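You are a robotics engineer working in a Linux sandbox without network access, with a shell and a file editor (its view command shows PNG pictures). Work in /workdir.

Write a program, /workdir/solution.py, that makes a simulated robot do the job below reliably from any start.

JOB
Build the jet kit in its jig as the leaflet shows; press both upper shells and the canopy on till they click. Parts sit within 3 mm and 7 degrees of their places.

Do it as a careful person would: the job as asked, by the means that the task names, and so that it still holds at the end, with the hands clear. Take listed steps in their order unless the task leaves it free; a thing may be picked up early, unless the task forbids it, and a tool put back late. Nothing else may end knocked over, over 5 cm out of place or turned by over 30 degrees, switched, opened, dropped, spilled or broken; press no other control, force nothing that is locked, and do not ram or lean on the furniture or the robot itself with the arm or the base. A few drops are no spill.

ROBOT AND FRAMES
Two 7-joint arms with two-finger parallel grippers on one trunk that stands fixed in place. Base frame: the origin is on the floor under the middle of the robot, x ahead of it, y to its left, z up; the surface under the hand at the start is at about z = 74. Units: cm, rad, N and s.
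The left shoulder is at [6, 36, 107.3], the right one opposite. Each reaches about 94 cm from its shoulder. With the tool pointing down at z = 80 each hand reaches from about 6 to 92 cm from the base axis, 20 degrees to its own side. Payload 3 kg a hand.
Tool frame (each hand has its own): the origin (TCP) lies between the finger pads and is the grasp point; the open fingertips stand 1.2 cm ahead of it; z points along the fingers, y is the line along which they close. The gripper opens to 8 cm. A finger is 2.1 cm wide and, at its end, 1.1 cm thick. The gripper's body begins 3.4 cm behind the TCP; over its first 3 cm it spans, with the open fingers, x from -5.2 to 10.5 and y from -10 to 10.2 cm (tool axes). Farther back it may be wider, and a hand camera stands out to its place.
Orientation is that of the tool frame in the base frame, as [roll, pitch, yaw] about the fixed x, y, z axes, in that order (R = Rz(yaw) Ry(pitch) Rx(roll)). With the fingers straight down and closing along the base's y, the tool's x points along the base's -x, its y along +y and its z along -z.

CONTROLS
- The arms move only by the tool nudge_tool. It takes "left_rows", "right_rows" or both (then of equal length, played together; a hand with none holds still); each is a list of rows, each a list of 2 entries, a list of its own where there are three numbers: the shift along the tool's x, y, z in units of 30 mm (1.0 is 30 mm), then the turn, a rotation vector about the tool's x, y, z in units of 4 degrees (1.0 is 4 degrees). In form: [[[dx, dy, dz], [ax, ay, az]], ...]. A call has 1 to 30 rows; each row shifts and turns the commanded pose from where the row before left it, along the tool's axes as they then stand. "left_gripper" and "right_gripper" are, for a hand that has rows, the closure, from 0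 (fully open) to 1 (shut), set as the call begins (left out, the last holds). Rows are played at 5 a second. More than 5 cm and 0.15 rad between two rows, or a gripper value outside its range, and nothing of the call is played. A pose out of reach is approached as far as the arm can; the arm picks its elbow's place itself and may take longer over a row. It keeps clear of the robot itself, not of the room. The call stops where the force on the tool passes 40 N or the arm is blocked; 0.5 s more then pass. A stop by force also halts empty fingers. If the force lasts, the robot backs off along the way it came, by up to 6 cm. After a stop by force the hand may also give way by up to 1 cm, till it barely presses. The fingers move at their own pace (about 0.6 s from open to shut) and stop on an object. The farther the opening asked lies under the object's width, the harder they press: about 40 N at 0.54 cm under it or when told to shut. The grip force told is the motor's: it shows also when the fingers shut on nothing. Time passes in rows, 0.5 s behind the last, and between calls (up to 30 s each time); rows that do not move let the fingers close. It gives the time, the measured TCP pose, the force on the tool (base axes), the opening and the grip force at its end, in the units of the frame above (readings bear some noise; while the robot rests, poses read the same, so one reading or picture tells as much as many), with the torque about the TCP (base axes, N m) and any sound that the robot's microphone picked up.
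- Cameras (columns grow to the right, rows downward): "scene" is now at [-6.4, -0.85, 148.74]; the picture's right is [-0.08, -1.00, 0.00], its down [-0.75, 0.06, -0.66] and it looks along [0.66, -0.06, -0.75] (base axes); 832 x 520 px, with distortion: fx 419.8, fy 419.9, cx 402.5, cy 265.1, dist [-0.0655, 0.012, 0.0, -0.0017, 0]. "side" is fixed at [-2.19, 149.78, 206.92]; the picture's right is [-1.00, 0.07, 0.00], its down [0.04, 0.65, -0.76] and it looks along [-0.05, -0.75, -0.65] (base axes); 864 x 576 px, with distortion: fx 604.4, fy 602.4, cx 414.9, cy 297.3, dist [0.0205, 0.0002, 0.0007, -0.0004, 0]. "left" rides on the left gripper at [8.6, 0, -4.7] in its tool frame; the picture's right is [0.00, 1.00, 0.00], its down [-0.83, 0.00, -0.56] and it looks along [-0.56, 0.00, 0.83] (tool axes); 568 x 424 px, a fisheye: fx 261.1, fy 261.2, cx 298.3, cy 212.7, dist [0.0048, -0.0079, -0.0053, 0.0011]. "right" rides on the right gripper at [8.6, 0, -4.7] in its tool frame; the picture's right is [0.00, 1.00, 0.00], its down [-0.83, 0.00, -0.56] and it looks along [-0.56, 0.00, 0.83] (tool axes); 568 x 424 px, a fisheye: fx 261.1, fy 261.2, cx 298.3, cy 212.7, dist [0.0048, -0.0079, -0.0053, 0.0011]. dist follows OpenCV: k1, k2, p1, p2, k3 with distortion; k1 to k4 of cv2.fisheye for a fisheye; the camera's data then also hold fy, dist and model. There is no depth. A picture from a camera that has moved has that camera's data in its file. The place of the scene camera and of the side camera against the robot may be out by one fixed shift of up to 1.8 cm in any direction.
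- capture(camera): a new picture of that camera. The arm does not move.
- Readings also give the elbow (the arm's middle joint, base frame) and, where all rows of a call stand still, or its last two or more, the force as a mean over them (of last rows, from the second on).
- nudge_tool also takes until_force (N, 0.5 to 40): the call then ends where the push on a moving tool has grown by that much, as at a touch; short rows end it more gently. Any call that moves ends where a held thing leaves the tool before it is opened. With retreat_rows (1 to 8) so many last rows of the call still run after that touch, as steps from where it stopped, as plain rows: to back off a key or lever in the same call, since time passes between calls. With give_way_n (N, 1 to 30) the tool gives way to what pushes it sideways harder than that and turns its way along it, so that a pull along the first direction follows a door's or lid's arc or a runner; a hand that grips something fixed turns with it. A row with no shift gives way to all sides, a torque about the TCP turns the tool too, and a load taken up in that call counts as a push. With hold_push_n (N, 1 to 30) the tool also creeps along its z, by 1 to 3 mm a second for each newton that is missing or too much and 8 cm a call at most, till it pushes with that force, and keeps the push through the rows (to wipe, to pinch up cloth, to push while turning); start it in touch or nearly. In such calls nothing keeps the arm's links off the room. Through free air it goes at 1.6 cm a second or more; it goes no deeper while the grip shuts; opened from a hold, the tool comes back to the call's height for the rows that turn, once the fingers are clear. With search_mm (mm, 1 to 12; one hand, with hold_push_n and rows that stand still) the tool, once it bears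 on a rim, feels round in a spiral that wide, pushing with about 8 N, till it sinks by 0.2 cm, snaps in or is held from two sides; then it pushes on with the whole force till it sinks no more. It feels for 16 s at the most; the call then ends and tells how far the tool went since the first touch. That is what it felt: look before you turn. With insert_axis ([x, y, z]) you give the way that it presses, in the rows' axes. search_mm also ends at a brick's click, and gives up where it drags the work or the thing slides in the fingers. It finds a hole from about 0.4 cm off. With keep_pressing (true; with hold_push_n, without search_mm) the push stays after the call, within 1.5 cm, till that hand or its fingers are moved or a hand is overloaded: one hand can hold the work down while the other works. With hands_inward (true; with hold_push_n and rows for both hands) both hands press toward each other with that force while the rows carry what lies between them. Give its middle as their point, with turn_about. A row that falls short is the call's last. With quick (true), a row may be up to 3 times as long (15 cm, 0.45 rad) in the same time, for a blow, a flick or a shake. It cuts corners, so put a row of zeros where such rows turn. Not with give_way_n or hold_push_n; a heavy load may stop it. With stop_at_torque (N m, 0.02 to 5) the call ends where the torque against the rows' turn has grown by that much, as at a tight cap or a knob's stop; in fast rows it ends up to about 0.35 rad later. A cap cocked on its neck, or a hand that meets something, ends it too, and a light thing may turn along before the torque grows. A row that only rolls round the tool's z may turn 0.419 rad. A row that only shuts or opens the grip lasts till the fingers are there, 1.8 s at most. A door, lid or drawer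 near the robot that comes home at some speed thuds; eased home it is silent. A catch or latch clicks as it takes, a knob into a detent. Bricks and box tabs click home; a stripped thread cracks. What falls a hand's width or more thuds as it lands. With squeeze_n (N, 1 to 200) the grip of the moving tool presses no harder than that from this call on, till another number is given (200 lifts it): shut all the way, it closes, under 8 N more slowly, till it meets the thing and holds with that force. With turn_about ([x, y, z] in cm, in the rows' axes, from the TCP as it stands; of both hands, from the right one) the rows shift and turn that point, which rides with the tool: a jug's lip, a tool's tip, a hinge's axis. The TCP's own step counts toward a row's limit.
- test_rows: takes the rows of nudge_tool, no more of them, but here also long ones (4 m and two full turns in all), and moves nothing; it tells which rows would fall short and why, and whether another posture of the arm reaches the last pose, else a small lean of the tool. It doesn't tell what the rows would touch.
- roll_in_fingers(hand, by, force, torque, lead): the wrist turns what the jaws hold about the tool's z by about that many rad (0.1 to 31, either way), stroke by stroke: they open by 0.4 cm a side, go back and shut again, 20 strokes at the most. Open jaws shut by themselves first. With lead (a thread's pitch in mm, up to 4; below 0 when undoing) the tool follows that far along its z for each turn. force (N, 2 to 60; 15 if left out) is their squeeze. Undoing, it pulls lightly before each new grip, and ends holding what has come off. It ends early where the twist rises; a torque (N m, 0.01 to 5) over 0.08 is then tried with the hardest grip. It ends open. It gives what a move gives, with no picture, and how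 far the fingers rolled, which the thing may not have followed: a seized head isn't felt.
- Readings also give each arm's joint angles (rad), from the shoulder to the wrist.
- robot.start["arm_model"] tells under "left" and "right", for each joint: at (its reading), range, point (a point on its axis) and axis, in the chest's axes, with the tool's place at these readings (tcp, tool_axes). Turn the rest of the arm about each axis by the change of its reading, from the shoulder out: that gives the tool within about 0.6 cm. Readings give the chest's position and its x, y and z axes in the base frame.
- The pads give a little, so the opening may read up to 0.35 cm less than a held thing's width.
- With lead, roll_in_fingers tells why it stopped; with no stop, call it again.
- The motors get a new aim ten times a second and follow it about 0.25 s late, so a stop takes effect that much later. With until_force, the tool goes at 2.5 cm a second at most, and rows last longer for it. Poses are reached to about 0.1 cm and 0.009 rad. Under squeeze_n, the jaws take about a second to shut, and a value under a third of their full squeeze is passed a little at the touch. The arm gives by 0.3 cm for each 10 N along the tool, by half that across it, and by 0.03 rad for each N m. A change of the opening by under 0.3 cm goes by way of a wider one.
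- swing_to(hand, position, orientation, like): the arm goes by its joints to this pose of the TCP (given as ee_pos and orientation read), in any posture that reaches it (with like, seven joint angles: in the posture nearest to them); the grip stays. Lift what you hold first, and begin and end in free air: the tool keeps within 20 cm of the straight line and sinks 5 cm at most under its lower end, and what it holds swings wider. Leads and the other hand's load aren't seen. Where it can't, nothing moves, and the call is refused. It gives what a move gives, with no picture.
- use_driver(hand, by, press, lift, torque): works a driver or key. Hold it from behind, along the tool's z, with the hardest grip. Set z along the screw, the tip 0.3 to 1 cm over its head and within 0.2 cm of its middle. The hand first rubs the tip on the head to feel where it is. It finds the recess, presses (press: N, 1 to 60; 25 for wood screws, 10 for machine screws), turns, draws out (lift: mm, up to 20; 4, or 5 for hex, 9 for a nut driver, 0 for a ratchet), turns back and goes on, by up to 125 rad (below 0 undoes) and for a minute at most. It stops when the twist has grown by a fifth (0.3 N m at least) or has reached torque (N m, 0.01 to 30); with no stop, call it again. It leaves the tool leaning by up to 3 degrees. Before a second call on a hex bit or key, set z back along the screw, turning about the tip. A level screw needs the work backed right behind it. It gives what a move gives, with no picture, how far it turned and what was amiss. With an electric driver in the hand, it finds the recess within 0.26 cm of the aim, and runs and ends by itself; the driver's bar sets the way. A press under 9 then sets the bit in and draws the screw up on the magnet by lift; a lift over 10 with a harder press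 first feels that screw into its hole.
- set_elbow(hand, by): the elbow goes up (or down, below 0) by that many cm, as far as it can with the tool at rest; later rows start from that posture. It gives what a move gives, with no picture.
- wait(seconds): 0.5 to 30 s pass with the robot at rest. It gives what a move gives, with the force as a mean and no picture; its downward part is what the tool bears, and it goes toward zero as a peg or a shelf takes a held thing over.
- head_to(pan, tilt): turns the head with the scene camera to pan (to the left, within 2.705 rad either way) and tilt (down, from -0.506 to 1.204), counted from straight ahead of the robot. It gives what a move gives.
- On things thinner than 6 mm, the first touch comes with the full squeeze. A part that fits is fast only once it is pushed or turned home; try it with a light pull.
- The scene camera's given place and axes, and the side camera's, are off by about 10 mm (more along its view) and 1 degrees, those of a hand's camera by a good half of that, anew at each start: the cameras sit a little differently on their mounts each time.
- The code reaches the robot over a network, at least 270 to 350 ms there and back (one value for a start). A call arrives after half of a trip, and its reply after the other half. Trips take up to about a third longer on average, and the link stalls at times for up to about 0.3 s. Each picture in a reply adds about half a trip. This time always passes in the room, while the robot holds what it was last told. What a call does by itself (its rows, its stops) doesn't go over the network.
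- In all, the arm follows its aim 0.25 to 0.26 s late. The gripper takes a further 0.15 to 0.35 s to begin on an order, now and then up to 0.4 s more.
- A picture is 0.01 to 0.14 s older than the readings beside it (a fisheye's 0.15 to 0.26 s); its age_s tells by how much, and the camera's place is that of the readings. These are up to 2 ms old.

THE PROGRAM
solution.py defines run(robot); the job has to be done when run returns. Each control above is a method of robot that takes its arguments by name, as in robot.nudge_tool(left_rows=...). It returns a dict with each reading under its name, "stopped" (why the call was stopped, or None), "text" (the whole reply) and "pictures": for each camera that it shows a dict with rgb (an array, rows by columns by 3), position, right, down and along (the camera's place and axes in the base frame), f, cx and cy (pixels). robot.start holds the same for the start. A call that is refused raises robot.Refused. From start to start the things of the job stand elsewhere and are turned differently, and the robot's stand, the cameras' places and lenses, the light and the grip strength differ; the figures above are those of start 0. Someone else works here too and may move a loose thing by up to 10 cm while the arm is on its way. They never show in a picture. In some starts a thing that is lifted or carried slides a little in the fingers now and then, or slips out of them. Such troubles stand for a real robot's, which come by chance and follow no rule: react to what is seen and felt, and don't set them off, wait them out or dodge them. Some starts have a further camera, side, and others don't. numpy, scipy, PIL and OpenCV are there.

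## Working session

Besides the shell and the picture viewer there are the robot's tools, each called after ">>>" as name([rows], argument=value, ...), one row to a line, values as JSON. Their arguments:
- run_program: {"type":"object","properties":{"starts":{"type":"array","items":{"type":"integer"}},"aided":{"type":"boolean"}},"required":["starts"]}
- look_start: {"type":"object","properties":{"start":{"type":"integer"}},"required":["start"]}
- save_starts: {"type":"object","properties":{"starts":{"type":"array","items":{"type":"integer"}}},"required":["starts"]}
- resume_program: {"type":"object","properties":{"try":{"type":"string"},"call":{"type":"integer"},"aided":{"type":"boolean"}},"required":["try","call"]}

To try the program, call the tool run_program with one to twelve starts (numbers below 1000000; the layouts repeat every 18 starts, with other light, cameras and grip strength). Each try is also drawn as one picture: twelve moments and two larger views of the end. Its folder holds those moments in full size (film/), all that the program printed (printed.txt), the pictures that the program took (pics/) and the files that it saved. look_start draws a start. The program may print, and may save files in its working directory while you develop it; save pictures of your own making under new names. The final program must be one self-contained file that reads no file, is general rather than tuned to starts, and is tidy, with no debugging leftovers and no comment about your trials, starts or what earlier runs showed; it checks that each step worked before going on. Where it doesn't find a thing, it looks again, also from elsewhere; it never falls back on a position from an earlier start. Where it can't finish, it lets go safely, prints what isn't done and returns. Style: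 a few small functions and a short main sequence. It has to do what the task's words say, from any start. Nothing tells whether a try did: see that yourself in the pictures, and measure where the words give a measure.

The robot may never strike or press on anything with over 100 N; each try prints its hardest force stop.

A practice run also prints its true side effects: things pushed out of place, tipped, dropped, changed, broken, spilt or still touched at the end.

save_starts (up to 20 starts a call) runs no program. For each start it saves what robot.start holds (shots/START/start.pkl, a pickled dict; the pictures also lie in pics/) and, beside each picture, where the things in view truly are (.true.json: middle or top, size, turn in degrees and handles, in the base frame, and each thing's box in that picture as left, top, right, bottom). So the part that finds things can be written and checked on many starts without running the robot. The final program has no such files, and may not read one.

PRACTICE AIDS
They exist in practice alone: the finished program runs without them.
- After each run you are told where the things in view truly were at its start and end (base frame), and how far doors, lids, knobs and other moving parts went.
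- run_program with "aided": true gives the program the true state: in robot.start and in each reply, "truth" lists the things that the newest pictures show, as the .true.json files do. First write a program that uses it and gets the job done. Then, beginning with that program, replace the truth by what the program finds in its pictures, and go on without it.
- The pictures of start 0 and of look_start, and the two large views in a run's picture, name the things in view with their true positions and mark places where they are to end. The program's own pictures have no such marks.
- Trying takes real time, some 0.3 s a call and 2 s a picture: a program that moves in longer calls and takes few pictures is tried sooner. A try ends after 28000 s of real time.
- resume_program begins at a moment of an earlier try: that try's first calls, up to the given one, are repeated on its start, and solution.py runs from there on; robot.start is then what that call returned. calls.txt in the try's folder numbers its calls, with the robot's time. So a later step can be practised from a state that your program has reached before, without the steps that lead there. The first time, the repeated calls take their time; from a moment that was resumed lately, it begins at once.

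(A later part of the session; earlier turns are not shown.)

```bash
cd /workdir; cat src/f_find.py src/g_kit.py
```

```text
# ---------------------------------------------------------------- finding parts

CELL = .25
LEVELS = np.arange(-1, 4.6, .5)


@cache
def rests(kind):
    """The ways a part can lie on a level surface, upright first."""
    shape = SHAPES[kind]
    hull, found = ConvexHull(shape.corners), [pose((0, 0, -shape.corners[:, 2].min()))]
    for face in hull.equations[np.argsort(-hull.equations[:, 3])]:
        axes = Rotation.align_vectors([-UP], [face[:3]])[0].as_matrix()
        points, centre = shape.corners @ axes.T, axes @ shape.centre
        feet = points[points[:, 2] < points[:, 2].min() + .08]
        margin = -(ConvexHull(feet[:, :2], qhull_options="QJ").equations @ np.r_[centre[:2], 1]).max()
        alike = [rest[2, :3] @ same[:3, :3] @ axes[2] > .97 for rest in found for same in symmetries(kind)]
        if margin > .2 * (centre[2] - feet[0, 2]) and not any(alike) and (kind not in ROUND or abs(axes[2, 0]) > .9):
            found.append(pose((0, 0, -points[:, 2].min()), axes))
    return found


def leanings(kind):
    """The ways an upright part can lean on the edge of the mat."""
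    shape, found = SHAPES[kind], []
    for axis, lever in zip(np.eye(3), np.ptp(shape.corners, axis=0)[1::-1] / 2):
        step = min(20, np.degrees(1.3 / lever))
        found += [rests(kind)[0] @ pose(shape.centre, turn(*axis * angle * side)) @ pose(-shape.centre)
                  for angle in np.arange(step, 28, step) for side in (-1, 1)]
    return found


def spread_out(items, count):
    return items[np.linspace(0, len(items) - 1, min(count, len(items))).astype(int)]


@cache
def templates(kind):
    return [(template(SHAPES[kind], rest), rest_is_level) for poses, rest_is_level in ((rests(kind), True), (leanings(kind), False))
            for rest in poses]


def template(shape, rest):
    """What shows of a resting part from above: skin and its paints, edges and their ways, and the ground around."""
    eye, middle = moved(inv(rest), (0, 0, 40)), moved(rest, shape.centre) * (1, 1, 0)
    skin = np.flatnonzero(~hidden(shape.skin, eye, shape.triangles) & (np.abs(shape.normals @ rest[2, :3]) > .3))
    edges = np.flatnonzero(~hidden(shape.edges, eye, shape.triangles) & (np.abs(shape.along @ rest[2, :3]) < .7)
                           & (shape.outline(eye) | shape.sharp))
    skin, edges, span = spread_out(skin, 50), spread_out(edges, 60), np.arange(-12, 12, .2)
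    around = lattice(span, span, [0]).reshape(-1, 3)
    distance = KDTree((moved(rest, shape.cloud) - middle) * (1, 1, 0)).query(around, distance_upper_bound=1)[0]
    along = shape.along[edges] @ rest[:3, :3].T
    return (moved(rest, shape.skin[skin]) - middle, shape.paints[skin], moved(rest, shape.edges[edges]) - middle,
            np.degrees(np.arctan2(along[:, 1], along[:, 0])), around[spread_out(np.flatnonzero(np.abs(distance - .7) < .1), 30)],
            shifted(rest, -middle))


class Sweep:
    """What a set of pictures shows on levels over a patch of the bench: paints, ways of edges and bare ground."""

    def __init__(self, pictures, mat, corners, margin=11):
        corners = np.clip(corners, *TABLE_CORNERS)
        self.xs, self.ys = (np.arange(low - margin, high + margin, CELL) for low, high in corners.T)
        self.pictures, self.mat, self.spots = pictures, mat, lattice(self.xs, self.ys, [0])[:, :, 0]
        total = np.zeros((len(LEVELS), len(self.xs), len(self.ys), len(PAINTS) + 3), np.float32)
        for picture in pictures:
            self.add(total, picture)
        total /= total[..., -1:] + .01
        *paints, cosine, sine, _ = np.moveaxis(total, -1, 0)
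        ways = [np.float16(np.cos(angle) * cosine + np.sin(angle) * sine) for angle in np.arange(8) * np.pi / 4]
        self.volume = np.stack([np.maximum(*paints[:2]), *paints[1:], *ways], out=np.empty((len(PAINTS) + 8, *sine.shape), np.float16))
        self.edginess = cv2.blur(np.hypot(cosine, sine)[2:7].mean(0), (7, 7)) * within(corners, self.spots)

    def add(self, total, picture):
        eye = moved(inv(self.mat), picture.eye)
        near = tuple(slice(*np.searchsorted(axis, (at - 1.2 * eye[2], at + 1.2 * eye[2])))
                     for axis, at in zip((self.xs, self.ys), eye))
        spots, smooth = self.spots[near], cv2.GaussianBlur(picture.plain, (0, 0), 1).astype(np.float32)
        if min(spots.shape[:2]) < 3:
            return
        weight = np.float32(1 + (norm(spots[..., :2] - eye[:2], axis=-1) / eye[2]) ** 2) ** -4
        odds = odds_table()[picture.tones(self.mat)]
        for level, z in zip(total, LEVELS):
            pixels = picture.project(moved(self.mat, spots + z * UP))
            view = picture.sample(smooth, pixels)
            across, along = np.gradient(view, axis=(0, 1)) / (view.mean(2, keepdims=True) + 25)
            edge = np.dstack([dot(along, along) - dot(across, across), -2 * dot(across, along)])
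            edge /= np.hypot(edge[..., :1], edge[..., 1:]) + .08 ** 2
            layers = np.dstack([picture.sample(odds, pixels) / np.float32(255), edge, np.ones_like(weight)])
            level[near] += layers * (weight * picture.shows(pixels))[..., None]

    def index(self, channels, points):
        levels = np.clip(2 * (points[:, 2] - LEVELS[0]), 0, len(LEVELS) - 1)
        return np.c_[channels, levels, points[:, :2] / CELL].round().astype(int) @ self.volume.strides // self.volume.itemsize

    def likely_spots(self, shape, taken):
        """Spots where the middle of a shape may be."""
        paints = self.volume[np.bincount(shape.paints).argmax(), 1:7].mean(0, np.float32)
        promise = cv2.dilate(cv2.blur(paints, (5, 5)) + .2, np.ones((7, 7))) * np.minimum(self.edginess, .2)
        spots, promise = self.spots[promise > 0], promise[promise > 0]
        promise[KDTree(taken * (1, 1, 0)).query(spots, distance_upper_bound=1)[0] < .8] = 0
        return spots[np.argsort(-promise)[:min(7000, np.count_nonzero(promise))]]

    def matches(self, pattern, spots, base, yaws):
        """The best spots for a template on a level, at each yaw, with their scores."""
        skin, paints, edges, ways, around, rest = pattern
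        points, flat = np.vstack([skin, around, edges]) + base * UP, self.volume.ravel()
        weights = np.float32(np.concatenate([np.full(len(p), w / len(p)) for p, w in ((skin, 1.5), (around, .8), (edges, 2))]))
        starts = self.index(0 * spots[:, 0], spots - self.spots[0, 0] + LEVELS[0] * UP)[:, None]
        for yaw in yaws if len(spots) else ():
            channels = np.r_[paints, 0 * around[:, 0], len(PAINTS) + ((ways + yaw) / 22.5).round() % 8]
            offsets = self.index(channels, points @ turn(z=yaw).T)
            some = np.argsort(-flat[starts + offsets[::5]] @ weights[::5])[:300]
            scores = flat[starts[some] + offsets] @ weights
            for _ in range(3):
                best = scores.argmax()
                yield scores[best], pose(spots[some[best]] + base * UP, turn(z=yaw)) @ rest
                scores[norm(spots[some] - spots[some[best]], axis=1) < 2.5] = -9

    def proposals(self, kind, taken):
        """For the few best sites away from taken points, the best upright and other poses (in the mat's frame) of a part."""
        shape, found, sites = SHAPES[kind], [], []
        spots, yaws = self.likely_spots(shape, taken), np.arange(0, 360, 360 / (int(14 * shape.radius) + 6))
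        on_mat, on_table = within(MAT_CORNERS, spots, -.5), ~within(MAT_CORNERS, spots, .5)
        at_edge = within(MAT_CORNERS, spots, -shape.radius) & ~within(MAT_CORNERS, spots, 1)
        for count, (pattern, level) in enumerate(templates(kind)):
            for allowed, base in ((on_mat, 0), (on_table, -MAT_THICKNESS)) if level else ((at_edge, -MAT_THICKNESS / 2),):
                found += [(score, count == 0, where) for score, where in self.matches(pattern, spots[allowed], base, yaws)]
        for _, upright, where in sorted(found, key=lambda entry: -entry[0]):
            centre = moved(where, shape.centre)
            site = next((site for site in sites if norm((site[0] - centre)[:2]) < 2.5), None)
            if site is None and len(sites) < 5:
                sites.append(site := (centre, [], []))
            like = site and site[1 + upright]
            if site and len(like) < 4 and all(apart(kind, where, other) > .2 * shape.radius + .5 for other in like):
                like.append(where)
        return [poses for _, *poses in sites]


def apart(kind, first, second):
    """How far the corners of a part lie apart, at most, between two poses."""
    corners = spread_out(SHAPES[kind].corners, 16)
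    return min(norm(moved(first @ same, corners) - moved(second, corners), axis=1).max() for same in symmetries(kind))


def likeness(shape, where, pictures, mat, others=NOTHING):
    """How well the colours in the pictures agree with the paints of a shape."""
    chosen, agreed, total = spread_out(np.arange(len(shape.skin)), 400), 0, 1e-6
    for picture in pictures:
        seen = chosen[shape.in_sight(shape.skin[chosen], where, picture, others)]
        if len(seen):
            points = moved(where, shape.skin[seen])
            facing = np.abs(dot(unit(points - picture.eye), shape.normals[seen] @ where[:3, :3].T))
            columns, rows = picture.project(points).round().astype(int).T
            odds = odds_table()[picture.tones(mat)[rows, columns], shape.paints[seen]]
            agreed, total = agreed + facing @ odds / 255, total + facing.sum()
    return agreed / total


@dataclass
class Match:
    where: np.ndarray
    quality: float


def nearest(pictures, point, count=4):
    showing = [picture for picture in pictures if picture.shows(picture.project(point[None]))[0]]
    return sorted(showing, key=lambda picture: norm(picture.eye - point))[:count]


def matched(kind, guess, pictures, mat, spread=(.5, .5, .4, 8, 8, 8), others=NOTHING):
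    shape = SHAPES[kind]
    pictures = nearest(pictures, moved(guess, shape.centre))
    where, support = refine(shape, guess, pictures, spread, others=others)
    upright = where[2, 2] > .8 or kind in ROUND
    return Match(where, support * likeness(shape, where, pictures, mat, others) * (1 if upright else .85))


def best_of(matches):
    return max(matches, key=lambda match: match.quality, default=Match(np.eye(4), 0))


def exposure(shape, where, pictures, others):
    """The share of a shape's outside that other things leave in sight."""
    points = spread_out(shape.skin, 150)
    free, seen = (sum(shape.in_sight(points, where, picture, triangles).sum() for picture in pictures)
                  for triangles in (NOTHING, others))
    return seen / max(free, 1)


def search(kind, sweep, taken, hiders):
    """The best match for a part in the pictures of a sweep; hiders gives the triangles of other things near a point."""
    def tried(guess):
        centre = moved(sweep.mat @ guess, SHAPES[kind].centre)
        pictures, others = nearest(sweep.pictures, centre), hiders(centre)
        match = matched(kind, sweep.mat @ guess, pictures, sweep.mat, others=others)
        return Match(match.where, match.quality * min(1, exposure(SHAPES[kind], match.where, pictures, others) / .7) ** 2)
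    sites = [(best_of(tried(poses[0]) for poses in site if poses), site) for site in sweep.proposals(kind, taken)]
    return best_of(match for first, site in sorted(sites, key=lambda entry: -entry[0].quality)[:2]
                   for match in [first, *(tried(guess) for poses in site for guess in poses[1:])])


# ---------------------------------------------------------------- the kit

@dataclass(frozen=True)
class Step:
    """A part's place in the frame of the part that takes it, how far it goes in, and which way."""
    kind: str
    at: tuple
    depth: float
    host: str = "hull"
    way: tuple = (0, 0, -1)
    clicks: bool = False


LEAFLET = [
    Step("tub", (-4.01, 0, 2.62), .35), Step("ballast", (-8.59, 0, 2.62), .36),
    Step("seat", (-1.28, 0, .37), 1.4, "tub"), Step("seat", (1.52, 0, .37), 1.4, "tub"),
    Step("intake", (-1.91, 3.09, 2.62), .27), Step("intake", (-1.91, -3.09, 2.62), .27),
    Step("engine", (11, 1.7, 3.62), .68), Step("engine", (11, -1.7, 3.62), .68),
    Step("tailplane", (16.65, 0, 2.62), .3), Step("spar", (5.39, 0, 2.62), .45),
    Step("front shell", (-4.88, 0, 2.6), 2.4, clicks=True), Step("rear shell", (.42, 0, 2.6), 2.6, clicks=True),
    Step("fin", (15.28, 2.62, 2.75), .86, "rear shell"), Step("fin", (15.28, -2.62, 2.75), .86, "rear shell"),
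    Step("canopy", (.87, 0, 2.36), 1.1, "front shell", clicks=True),
    Step("nozzle", (19, 1.7, 3.87), 1.5, way=(-1, 0, 0)), Step("nozzle", (19, -1.7, 3.87), 1.5, way=(-1, 0, 0)),
    Step("nose cone", (-10.41, 0, 3.4), 1.6, way=(1, 0, 0)),
    Step("starboard wing", (0, 4.3, .96), 3.9, "spar", (0, -1, 0)), Step("port wing", (0, -4.3, .96), 3.9, "spar", (0, 1, 0))]
INSIDE, OUTSIDE = LEAFLET[:10], LEAFLET[10:]

# Where the rests on the mat hold a part, if it lies in one.
CRADLES = {"engine": [(11.17, -11, 1), (20.97, -11, 1)], "nozzle": [(27.84, -12.47, 1.1), (33.64, -12.47, 1.1)],
           "fin": [(41.35, -8.15, 0), (41.35, -12.95, 0)], "nose cone": [(-15.5, -13.03, 1.72)],
           "starboard wing": [(39.75, .5, 1.74)], "port wing": [(29.78, 13, 1.74)]}


@dataclass(frozen=True)
class Pinch:
    """Two opposite faces of a part: their middle, their turn from facing y, and their length and height."""
    middle: tuple
    facing: tuple
    size: tuple
    cost: float = 0
    least_bite: float = .45

    def axes(self, lean):
        return turn(*self.facing) @ turn(y=lean) @ FINGERS_DOWN


SIDES, ENDS, FLATS = (0, 0, 0), (0, 0, 90), (90, 0, 0)
PINCHES = {
    "tub": [Pinch((0, 0, .8), SIDES, (5, 1.5)), Pinch((0, 0, .9), ENDS, (2.5, 1.3), 1.5)],
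    "ballast": [Pinch((0, 0, .75), SIDES, (1.5, 1.5)), Pinch((0, 0, .75), ENDS, (1.7, 1.5))],
    "seat": [Pinch((.38, 0, 1.9), SIDES, (.6, 1.25), least_bite=.7), Pinch((0, 0, .65), SIDES, (1.3, 1.3), .5),
             Pinch((.34, 0, 2.15), ENDS, (.9, 1.4), 1, .7), Pinch((0, 0, .65), ENDS, (1.3, 1.3), .5)],
    "intake": [Pinch((0, 0, 1.2), SIDES, (3.4, 2.1)), Pinch((0, 0, 2), ENDS, (1.45, .65), 1.5, .8),
               Pinch((0, 0, 1.14), FLATS, (3.4, 1.45), .5)],
    "engine": [Pinch((0, 0, 0), ENDS, (1.1, 1.1), least_bite=.7), Pinch((.6, 0, 0), SIDES, (3, .6), 1.5, .6)],
    "tailplane": [Pinch((0, 0, 1.4), ENDS, (2.3, .85)), Pinch((0, 0, 1.4), SIDES, (2.3, .85), .2)],
    "spar": [Pinch((0, 0, 1.5), ENDS, (2.8, 1.7)), Pinch((0, 0, 1.8), SIDES, (2.8, 1.1), .2)],
    "front shell": [Pinch((-1, 0, 1.25), SIDES, (4.5, 1.9), least_bite=.8)],
    "rear shell": [Pinch((6.8, 0, 3.4), SIDES, (4.5, .9), least_bite=.8)],
    "fin": [Pinch((1, 0, 3.4), SIDES, (2.2, 2.2), least_bite=1)],
    "canopy": [Pinch((.3, 0, .7), SIDES, (3, 1.1), least_bite=.7), Pinch((.5, 0, 1.3), SIDES, (3, .7), 1.5),
               Pinch((0, 0, .35), ENDS, (2.4, .7), 1)],
    "nozzle": [Pinch((1.4, 0, 0), (roll, 0, 0), (1.6, .6), least_bite=.6) for roll in (0, -10, 10, -18, 18)],
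    "nose cone": [Pinch((-1, 0, 0), (roll, 0, 0), (1.8, .6), least_bite=.6) for roll in (0, -15, 15)],
    **{kind: [Pinch((1.7, side * 4.2, 0), (0, 0, 90 - side * sweep), (3, .6), cost, .75) for sweep, cost in ((19, 0), (12, .3))]
       for kind, side in (("starboard wing", 1), ("port wing", -1))}}
SQUEEZE = 35
FINGERTIP, PAD_HALF_WIDTH, PAD_BACK = 1.25, 1.05, -.6
LEAST_PLAY = .7
SPAR_SOCKET = (5.39, 0, DECK + .1 + FINGERTIP)


def hand_boxes(closed, opened):
    return np.concatenate([finger_boxes(closed, opened), PALM])


def distance_to(boxes, points, most):
    """How near any of the points comes to any of the boxes, up to a limit."""
    points = points[((points > boxes[:, 0].min(0) - most) & (points < boxes[:, 1].max(0) + most)).all(1)]
    outside = np.maximum(np.maximum(boxes[:, :1] - points, points - boxes[:, 1:]), 0)
    return np.sqrt(dot(outside, outside).min(initial=most ** 2))


@dataclass(frozen=True, eq=False)
class Grip:
    """A pose of the tool in a part's frame."""
    tool: np.ndarray
    width: float
    cost: float


def pad_places(pinch, axes):
    """Places of the TCP (along the tool's axes) at which the pads cover enough of a pinch's faces, with their costs."""
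    face = lattice(np.linspace(-.5, .5, 11), [0], np.linspace(-.5, .5, 9)).reshape(-1, 3) * (pinch.size[0], 0, pinch.size[1])
    face, middle = (face @ turn(*pinch.facing).T + pinch.middle) @ axes, np.array(pinch.middle) @ axes
    reach = min(np.ptp(face[:, 0]) / 2 // .5 * .5, 1.5)
    for bite, aside in itertools.product(pinch.least_bite + np.array([0, .25, .55, .95]), np.arange(-reach, reach + .1, .5)):
        tcp = np.array([middle[0] + aside, middle[1], face[:, 2].min() + bite - FINGERTIP])
        covered = face[under_pads(face - tcp)]
        share = len(covered) / len(face) * np.prod(pinch.size) / min(2, np.prod(pinch.size))
        if share > .3:
            yield tcp, pinch.cost + .6 / min(share, 1.2) + .5 * norm(covered.mean(0) - middle)


def under_pads(points, margin=0.0):
    return (np.abs(points[:, 0]) < PAD_HALF_WIDTH + margin) & (points[:, 2] > PAD_BACK) & (points[:, 2] < FINGERTIP + margin)


@cache
def grips(kind, pinch, lean):
    """The ways to take a pinch with a leaning tool in which only the pads touch the part; a list for each camera side."""
    points, axes = np.vstack([SHAPES[kind].skin, SHAPES[kind].edges]), pinch.axes(lean)
    points = points[norm(points - pinch.middle, axis=1) < 12]
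    across = (points - pinch.middle) @ turn(*pinch.facing)
    widest = np.ptp(across[(np.abs(across[:, ::2]) < np.array(pinch.size) / 2 + .1).all(1), 1]) + .2
    found = {0: [], 180: []}
    for tcp, cost in sorted(pad_places(pinch, axes), key=lambda entry: entry[1]):
        local = points @ axes - tcp
        ends = np.sort(local[under_pads(local, .1), 1])[[0, -1]]
        width, off = np.ptp(ends), (0, ends.mean(), 0)
        boxes = hand_boxes(width + LEAST_PLAY, width + LEAST_PLAY)
        for flip in found if width < min(widest, FULL_OPENING - LEAST_PLAY) else ():
            if distance_to(boxes, (local - off) @ turn(z=flip), .3) > .25:
                found[flip].append(Grip(pose(axes @ (tcp + off), axes @ turn(z=flip)), width, cost))
    return [family for family in found.values() if family]
```

```bash
cd /workdir; cat src/h_bench.py src/i_look.py
```

```text
# ---------------------------------------------------------------- the bench, and moving about over it

def rim(corners, z):
    ring = corners[[[0, 0], [1, 0], [1, 1], [0, 1], [0, 0]], (0, 1)]
    points = np.vstack([np.linspace(a, b, int(norm(b - a) / .4)) for a, b in zip(ring, ring[1:])])
    return np.c_[points, np.full(len(points), z)]


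MAT_RIM = rim(MAT_CORNERS, 0)
SURROUNDINGS = np.vstack([rim(TABLE_CORNERS, -MAT_THICKNESS),
                          [(x, 20 + .66 * z, z - MAT_THICKNESS) for x in range(-18, 30) for z in range(26)]])
TALLEST_LOOSE = 3.5
MAT_PULL = 10.0


@dataclass(eq=False)
class Thing:
    """A part, where it is (None if that isn't known), and the step that it fulfils once it is fitted."""
    kind: str
    where: np.ndarray = None
    step: Step = None

    @property
    def shape(self):
        return SHAPES[self.kind]

    @property
    def centre(self):
        return moved(self.where, self.shape.centre)

    @property
    def cloud(self):
        return moved(self.where, self.shape.cloud)


class Bench:
    """The arms, the frames of the mat and the table, and all things on them."""

    def __init__(self, robot):
        self.robot, self.arms = robot, [Arm(robot, side) for side in ("left", "right")]
        self.mat = self.table = pose((62, 0, 75), turn(z=-90))
        self.fixtures, self.hull = Thing("fixtures"), Thing("hull")
        self.parts = [Thing(step.kind) for step in LEAFLET]
        self.pulled = False

    def known(self, *without):
        return [thing for thing in [self.fixtures, self.hull, *self.parts] if thing.where is not None and thing not in without]

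    def loose(self, *without):
        return [thing for thing in self.known(self.fixtures, self.hull, *without) if not thing.step]

    def host(self, step):
        return next(thing for thing in [self.hull, *self.parts] if thing.kind == step.host)

    def place(self, step):
        host = self.host(step)
        frame = host.where if host is self.hull or host.step else self.place(next(s for s in LEAFLET if s.kind == host.kind))
        return frame @ pose(step.at)

    def rides_on_mat(self, thing):
        points = moved(inv(self.mat), thing.cloud)
        return points[:, 2].min() > -.2 and within(MAT_CORNERS, points.mean(0))

    def on_jet(self, where, shape):
        x, y, z = moved(inv(self.hull.where) @ where, shape.centre)
        return bool(z > DECK and -16 < x < 24 and abs(y) < 14)

    def shift_mat(self, mat):
        for thing in [thing for thing in self.known() if self.rides_on_mat(thing)]:
            thing.where = mat @ inv(self.mat) @ thing.where
        self.mat = mat

    def ground(self, points):
        """The height of what lies under points: the mat, the table or the floor."""
        table = np.where(within(TABLE_CORNERS, moved(inv(self.table), points)), self.table[2, 3] - MAT_THICKNESS, 0)
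        return np.where(within(MAT_CORNERS, moved(inv(self.mat), points)), self.mat[2, 3], table)

    def obstacles(self, *without):
        return np.vstack([moved(self.mat, MAT_RIM), moved(self.table, SURROUNDINGS), *(t.cloud for t in self.known(*without))])

    def in_the_way(self, point, *without):
        """The triangles of the things that may hide what is near a point."""
        triangles = np.concatenate([NOTHING, *(moved(thing.where, thing.shape.triangles) for thing in self.known(*without))])
        sizes = norm(np.ptp(triangles, axis=1), axis=1)
        return triangles[(norm(triangles.mean(1) - point, axis=1) < 9 + sizes / 2) & (sizes > .5)]

    def room(self, tool, boxes, cloud, most):
        """The clearance of boxes that ride on the tool, up to a limit."""
        corners = moved(tool, box_corners(boxes))
        height = (corners[..., 2] - self.ground(corners)).min()
        return min(height, distance_to(boxes, moved(inv(tool), cloud), most)) if height > 0 else 0

    def route(self, arm, target, boxes, cloud):
        """Poses that lead up, round in the arm's natural way, and down to a target, no higher than is safe."""
        (goal,), _ = arm.postures([target])
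        arc = arm.chain(np.linspace(arm.joints, goal, 60))[0]
        shares = np.linspace(0, 1, 60)[:, None]
        errors = (1 - shares) * difference(arc[0], arm.aim) + shares * difference(arc[-1], target)
        arc = np.array([frame @ twist(error) for frame, error in zip(arc, errors)])
        arc[:, 2, 3] = np.linspace(arm.aim[2, 3], target[2, 3], 60)
        for height in np.arange(arc[:, 2, 3].min(), self.mat[2, 3] + 45, 1.5):
            arc[:, 2, 3] = np.maximum(arc[:, 2, 3], height)
            lowest = (arc[:, 2, :3] @ box_corners(boxes).reshape(-1, 3).T + arc[:, 2, 3:]).min()
            if lowest > self.mat[2, 3] + TALLEST_LOOSE and all(self.room(tool, boxes, cloud, 2) > 1.5 for tool in arc[::2]):
                break
        return list(arc)

    def travel(self, arm, target, **options):
        """Take a hand, and the thing that it holds, through free air to a pose."""
        for other in self.arms:
            if other is not arm:
                self.park(other)
        boxes = hand_boxes(0, max(arm.gap, options.get("opening", 0)))
        if arm.load:
            held = moved(arm.held, arm.load.shape.corners)
            boxes = np.concatenate([boxes, [(held.min(0), held.max(0))]])
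        arc = self.route(arm, target, boxes, self.obstacles(arm.load))
        if arm.follow(paced([arm.aim, arc[0]]) + paced(arc) + paced([arc[-1], target]), **options):
            return
        if not arm.stopped:
            arm.glide(self.aloft(arm.aim))
        if arm.stopped or not (arm.swing(self.aloft(target)) and arm.glide(target)):
            arm.mishaps.append(target)
            raise Trouble(f"the {arm.side} hand did not get through")

    def aloft(self, tool):
        return shifted(tool, UP * max(0, self.mat[2, 3] + 22 - tool[2, 3]))

    def park(self, arm):
        if norm((arm.aim - arm.parking)[:3, 3]) < 1:
            return
        arc = self.route(arm, arm.parking, hand_boxes(0, arm.gap), self.obstacles())
        arm.follow(paced([arm.aim, arc[0]]) + paced(arc[:30]))
        if not arm.swing(arm.parking) and not (arm.glide(shifted(arm.aim, 10 * UP)) and arm.swing(arm.parking)):
            raise Trouble(f"the {arm.side} arm cannot get out of the way")

    def viewpoint(self, arm, eye, point, spin=None):
        """A free tool pose with the camera at the eye and the point in plain view, or None; spin is a wish for its yaw."""
        turns = np.array(list(itertools.product(range(0, 360, 15), (0, 18, 34))))
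        tools = np.array([pose(axes=turn(z=yaw) @ turn(y=pitch) @ FINGERS_DOWN) for yaw, pitch in turns])
        tools[:, :3, 3] = eye - tools[:, :3, :3] @ arm.mount[:3, 3]
        rays = unit((inv(tools @ arm.mount) @ np.r_[point, 1])[:, :3])
        off = np.hypot(np.degrees(np.arcsin(rays[:, 0])) / 45, (np.degrees(np.arctan2(rays[:, 1], rays[:, 2])) + 17) / 20)
        joints, strain = arm.postures(tools)
        detour = np.abs(joints - arm.joints).sum(1) if spin is None else np.abs((turns[:, 0] - spin + 180) % 360 - 180) / 30
        costs, cloud = np.where(off < 1, strain + off ** 2 + detour, np.inf), self.obstacles()
        return next((tools[i] for i in costs.argsort() if costs[i] < np.inf
                     and self.room(tools[i], hand_boxes(0, FULL_OPENING), cloud, 3) > 2), None)

    def view(self, arm, eye, point, spin=None):
        """A list with the picture of a point from an eye, empty if the camera cannot get there."""
        tool = self.viewpoint(arm, eye, point, spin)
        if tool is None:
            return []
        try:
            self.travel(arm, tool, opening=FULL_OPENING)
        except Trouble:
            return []
        return [arm.picture()]

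    def handiest(self, point):
        """The arm that is best placed to work at a point."""
        def awkwardness(arm):
            reach = norm((point - arm.shoulder)[:2])
            return max(reach - 65, 0) + 3 * max(38 - reach, 0) + 8 * (arm.aim[2, 3] > arm.parking[2, 3] - 1) + reach / 100
        return min(self.arms, key=awkwardness)

    def views_of(self, point, height, count=3, arm=None):
        """Pictures of a point from several sides."""
        arm, pictures = arm or self.handiest(point), []
        inward = unit((arm.shoulder - point) * (1, 1, 0))
        for yaw, aside, above in ((115, .6, 1), (0, .6, 1), (-115, .6, 1), (0, 0, 1.1), (70, .8, 1), (-70, .8, 1), (180, .6, 1),
                                  (0, 1, 1.1), (0, .5, 1.5), (60, .7, 1.5), (-60, .7, 1.5)):
            if len(pictures) < count:
                pictures += self.view(arm, point + height * (turn(z=yaw) @ inward * aside + above * UP), point)
        return pictures


def paced(path):
    """Poses along a path, a row apart, that end with a pause; none if the path leads nowhere."""
    steps = np.array([difference(a, b) for a, b in zip(path, path[1:])])
    rows = np.r_[0, np.cumsum(np.maximum(norm(steps[:, :3], axis=1) / 4, norm(steps[:, 3:], axis=1) / .13) + 1e-9)]
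    places = np.interp(np.linspace(0, rows[-1], int(rows[-1]) + 2)[1:], rows, np.arange(len(path)) * (1 - 1e-9))
    return [path[int(at)] @ twist(steps[int(at)] * (at % 1)) for at in places] + [path[-1]] if rows[-1] > 1e-4 else []


# ---------------------------------------------------------------- looking

PRESENT = .22
WHOLE_BENCH = np.array([(-58, -21), (62, 27.0)])


def glimpse_mat(bench):
    """A first idea of where the mat is, from the head's camera."""
    for arm in bench.arms:
        bench.park(arm)
    for pan, tilt in ((0, .85), (.3, .85), (-.3, .85), (0, 1.1), (0, .6)):
        bench.robot.head_to(pan=pan, tilt=tilt)
        mat = mat_outline([Picture(bench.robot.capture(camera="scene")["pictures"]["scene"])], bench.mat, .4)
        if mat is not None:
            return mat
    raise Trouble("the cutting mat is not in sight")


def fly_over(bench, arm, height=23):
    """Pictures of an arm's half of the bench, with the camera turned differently for each."""
    columns, way = ((-44, -27, -10), -1) if arm.side == "left" else ((41, 24, 7), 1)
    spots = [(x, y, 0) for y, order in ((-15, 1), (0, -1), (15, 1)) for x in columns[::order]]
    return [picture for count, spot in enumerate(moved(bench.table, spots))
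            for picture in bench.view(arm, spot + height * UP, spot, way * (26 * count - 30))]


def on_grid(grid, rough):
    """The mat's frame from a frame on any crossing of its grid and a rough idea of it."""
    lines = (moved(inv(grid), rough[:3, 3])[:2] + GRID_CROSSING) / GRID_PITCH
    return grid @ pose((*lines.round() * GRID_PITCH - GRID_CROSSING, 0))


def survey(bench):
    """Calibrate the hand cameras, and find the mat, the hull and the parts."""
    bench.mat = bench.table = glimpse_mat(bench)
    pictures = []
    for arm in bench.arms:
        own = fly_over(bench, arm)
        grid, pictures = calibrate(arm, own, bench.mat), pictures + own
    rough = mat_outline(pictures, bench.mat, .3)
    bench.mat = bench.table = bench.fixtures.where = on_grid(grid, bench.mat if rough is None else rough)
    bench.hull.where = refine(SHAPES["hull"], bench.mat, nearest(pictures, bench.mat[:3, 3], 6), (.2, .2, .02, .1, .1, 1))[0]
    for kind, places in CRADLES.items():
        for thing, at in zip([thing for thing in bench.parts if thing.kind == kind], places):
            thing.where = bench.mat @ pose(at)
    sweep = Sweep(pictures, bench.mat, WHOLE_BENCH)
    for thing in sorted(bench.parts, key=lambda thing: -thing.shape.radius):
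        if thing.where is None:
            match = find(bench, thing, sweep)
            note("found", thing.kind, match)
            thing.where = match.where if match.quality > PRESENT else None


def find(bench, thing, sweep, *ruled_out):
    """The best match for a part in a sweep, away from other things and from points that are ruled out."""
    taken = np.vstack([moved(bench.table, SURROUNDINGS), *(other.cloud for other in bench.known(thing)), *ruled_out])
    return search(thing.kind, sweep, moved(inv(bench.mat), taken), lambda point: bench.in_the_way(point, thing))


def follow_mat(bench, pictures):
    """Take up a small shift of the mat from the grid in some pictures."""
    grid = bench.mat @ pose((*GRID_CROSSING, 0))
    for _ in range(2):
        marks = [grid_marks(picture, grid) for picture in pictures]
        for spread in (12, 6, 3, 1.5, .7):
            axis, place, pixel, slope = grid_equations(pictures, marks, grid)
            if min(np.bincount(axis, minlength=2)) < 30:
                return
            step = grid_step(axis, place, pixel, slope[:, 6:], spread)[0]
            grid = grid @ twist([*step[:2], 0, 0, 0, step[2]])
    bench.shift_mat(grid @ pose((*-GRID_CROSSING, 0)))


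def rested(bench, kind, where, pictures, others):
    """A measured pose made level where the part plainly lies flat on the ground or in its cradle."""
    shape, centre = SHAPES[kind], moved(where, SHAPES[kind].centre)
    if kind in ROUND and abs(where[2, 0]) < .7:
        where = where @ pose(axes=turn(x=-np.degrees(np.arctan2(where[2, 1], where[2, 2]))))
    rest = max(rests(kind), key=lambda rest: rest[2, :3] @ where[2, :3])
    tilt = Rotation.align_vectors([UP], [where[:3, :3] @ rest[2, :3]])[0]
    level = pose(centre, tilt.as_matrix()) @ pose(-centre) @ where
    cradled = [bench.mat[2, 3] + at[2] for at in CRADLES.get(kind, ()) if norm(moved(bench.mat, at) - where[:3, 3]) < .8]
    rise = cradled[0] - level[2, 3] if cradled else bench.ground(centre) - moved(level, shape.corners)[:, 2].min()
    if tilt.magnitude() * shape.radius > .2 + .01 * shape.radius or abs(rise) > .25:
        return where
    return refine(shape, shifted(level, rise * UP), pictures, (.2, .2, .005, .05, .05, 3), reaches=(3, 2), others=others)[0]


def askew(shape, where):
    """Poses near one, as of a part that has caught on a rim."""
    middle, tilt = pose(shape.centre), min(.25, .8 / shape.radius)
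    return [where @ middle @ twist(np.r_[.55 * side + .25 * UP, lean * np.cross(UP, side)]) @ inv(middle)
            for side in np.vstack([np.eye(3)[:2], -np.eye(3)[:2]]) for lean in (-tilt, tilt)]


def close_look(bench, thing, guess):
    """The pose of a loose part that may lie near a guess, from close by; None if it is not there."""
    thing.where, centre = guess, moved(guess, thing.shape.centre)
    pictures = bench.views_of(centre, max(12, 1.7 * thing.shape.radius))
    others, on_jet = bench.in_the_way(centre, thing), bench.on_jet(guess, thing.shape)
    match = best_of(matched(thing.kind, where, pictures, bench.mat, others=others)
                    for where in [guess] + askew(thing.shape, guess) * on_jet)
    if pictures and (thing.kind not in CRADLES or match.quality < PRESENT):
        patch = moved(inv(bench.mat), centre)[:2] + [[-1.5], [1.5]]
        match = best_of([match, find(bench, thing, Sweep(pictures, bench.mat, patch, thing.shape.radius + 2))])
    note("close", thing.kind, match)
    return rested(bench, thing.kind, match.where, pictures, others) if match.quality > PRESENT else None


def guesses(bench, thing):
    """Where a part may be: where it was last, then what a look round that spot and over the whole bench suggests."""
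    last, tried = thing.where, []
    if last is not None:
        yield last
    for reach in (13, None, None) if last is not None else (None, None):
        thing.where = None
        if reach:
            centre = np.r_[moved(last, thing.shape.centre)[:2], bench.mat[2, 3]]
            pictures, patch = bench.views_of(centre, 21, 4), moved(inv(bench.mat), centre)[:2] + [[-reach], [reach]]
        else:
            pictures, patch = [p for arm in bench.arms for p in fly_over(bench, arm, 21 + len(tried))], WHOLE_BENCH
        sweep = Sweep(pictures, bench.mat, patch)
        for _ in range(2):
            match = find(bench, thing, sweep, *tried)
            note("wide", thing.kind, match)
            if match.quality < .7 * PRESENT:
                break
            yield match.where
            tried.append(moved(match.where, thing.shape.cloud))


def locate(bench, thing):
    """Measure a loose part, wherever it has got to."""
    for guess in guesses(bench, thing):
        thing.where = close_look(bench, thing, guess)
        if thing.where is not None:
            return
    raise Trouble(f"the {thing.kind} is nowhere to be seen")


def take_imprint(bench, arm):
    """See that the fingers have closed on the part as planned, and note how it looks between them."""
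    thing, picture = arm.load, arm.picture()
    imprint = Imprint(thing.shape, picture.tool @ arm.held, picture)
    note("held", thing.kind, imprint.support, likeness(thing.shape, imprint.seen, [picture], bench.mat), difference(arm.held, inv(picture.tool) @ imprint.seen))
    if imprint.support * likeness(thing.shape, imprint.seen, [picture], bench.mat) < .3 * PRESENT:
        raise Trouble(f"the {thing.kind} does not sit in the fingers as it should")
    arm.imprint = imprint


def track_held(arm, picture):
    """Take up a slide of the held part in the fingers, if its imprint fits clearly better elsewhere."""
    def fitted(slide, spread, reaches):
        guess = picture.tool @ twist(slide) @ arm.held
        where, support = refine(arm.imprint, guess, [picture], spread, picture.tool[:3, :3], reaches)
        return Match(inv(picture.tool) @ where, support - .12 * apart(arm.load.kind, inv(picture.tool) @ where, arm.held))
    still = fitted(np.zeros(6), (.01, .01, .01, .1, .1, .1), (2,))
    slides = itertools.product(np.arange(-.8, .9, .4), [0], (-.4, 0, .4, .8), [0], np.arange(-.3, .4, .15), [0])
    slid = best_of(fitted(np.array(slide), (.2, .06, .2, 2, 5, 2), (5, 2)) for slide in slides if still.quality < .65)
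    note("track", arm.load.kind, len(arm.imprint.edges), still, slid, difference(arm.held, slid.where) if slid.quality else "")
    if slid.quality > still.quality + .13:
        arm.held = slid.where
    arm.load.where = picture.tool @ arm.held


def measure_fitted(bench, thing, pictures, play):
    """Refine the pose of the hull, or of a part that sits level on it, by about so much."""
    spread = (play, play, .005, .05, .05, 20 * play / thing.shape.radius + .2)
    thing.where = refine(thing.shape, thing.where, pictures, spread, bench.mat[:3, :3], (7, 4, 2) if play > .09 else (3, 2),
                         bench.in_the_way(thing.centre, thing))[0]


def is_home(bench, step, where):
    """Whether a pose of a part is that of a step, well within the tolerance."""
    place = bench.place(step)
    where = min((where @ same for same in symmetries(step.kind)), key=lambda where: norm(where - place))
    middle = pose(SHAPES[step.kind].centre)
    error = difference(place @ middle, where @ middle)
    note("misfit", step.kind, error)
    return (norm(error[:3]) < .28 and -error[:3] @ step.way < min(.25, .55 * step.depth)
            and np.degrees(norm(error[4:] if step.kind in ROUND else error[3:])) < 6)


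def seen_home(bench, thing, step, pictures):
    """Whether pictures show a part in the place of a step rather than caught beside it; updates its pose."""
    place, others = bench.place(step), bench.in_the_way(bench.place(step)[:3, 3], thing)
    proud = [place @ pose(-np.array(step.way) * out) for out in np.arange(.4, step.depth + .4, .5)]
    seated = matched(thing.kind, place, pictures, bench.mat, (.2, .2, .15, 2, 2, 3), others)
    rival = best_of(matched(thing.kind, where, pictures, bench.mat, others=others) for where in proud + askew(thing.shape, place))
    note("sits", thing.kind, seated, rival, difference(place, rival.where))
    match = seated if seated.quality > .87 * rival.quality else rival
    thing.where = match.where
    return is_home(bench, step, match.where) and match.quality > .5 * PRESENT


def look_at_jet(bench, point, height):
    """Pictures of a point on the jet from several sides; the mat and the hull are measured anew in them."""
    pictures = bench.views_of(point, height)
    follow_mat(bench, pictures)
    measure_fitted(bench, bench.hull, pictures, .1)
    return pictures


def inspect(bench, thing, step):
    """Look closely at a part that was let go in its place, and tell whether it sits there; a click has told already."""
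    pictures = look_at_jet(bench, moved(bench.place(step), thing.shape.centre), max(12, 1.5 * thing.shape.radius))
    if step.host != "hull":
        measure_fitted(bench, bench.host(step), pictures, .08)
    if not seen_home(bench, thing, step, pictures) and not step.clicks:
        return False
    if step.way[2]:
        thing.where = bench.place(step)
        measure_fitted(bench, thing, pictures, .15)
    return True
```

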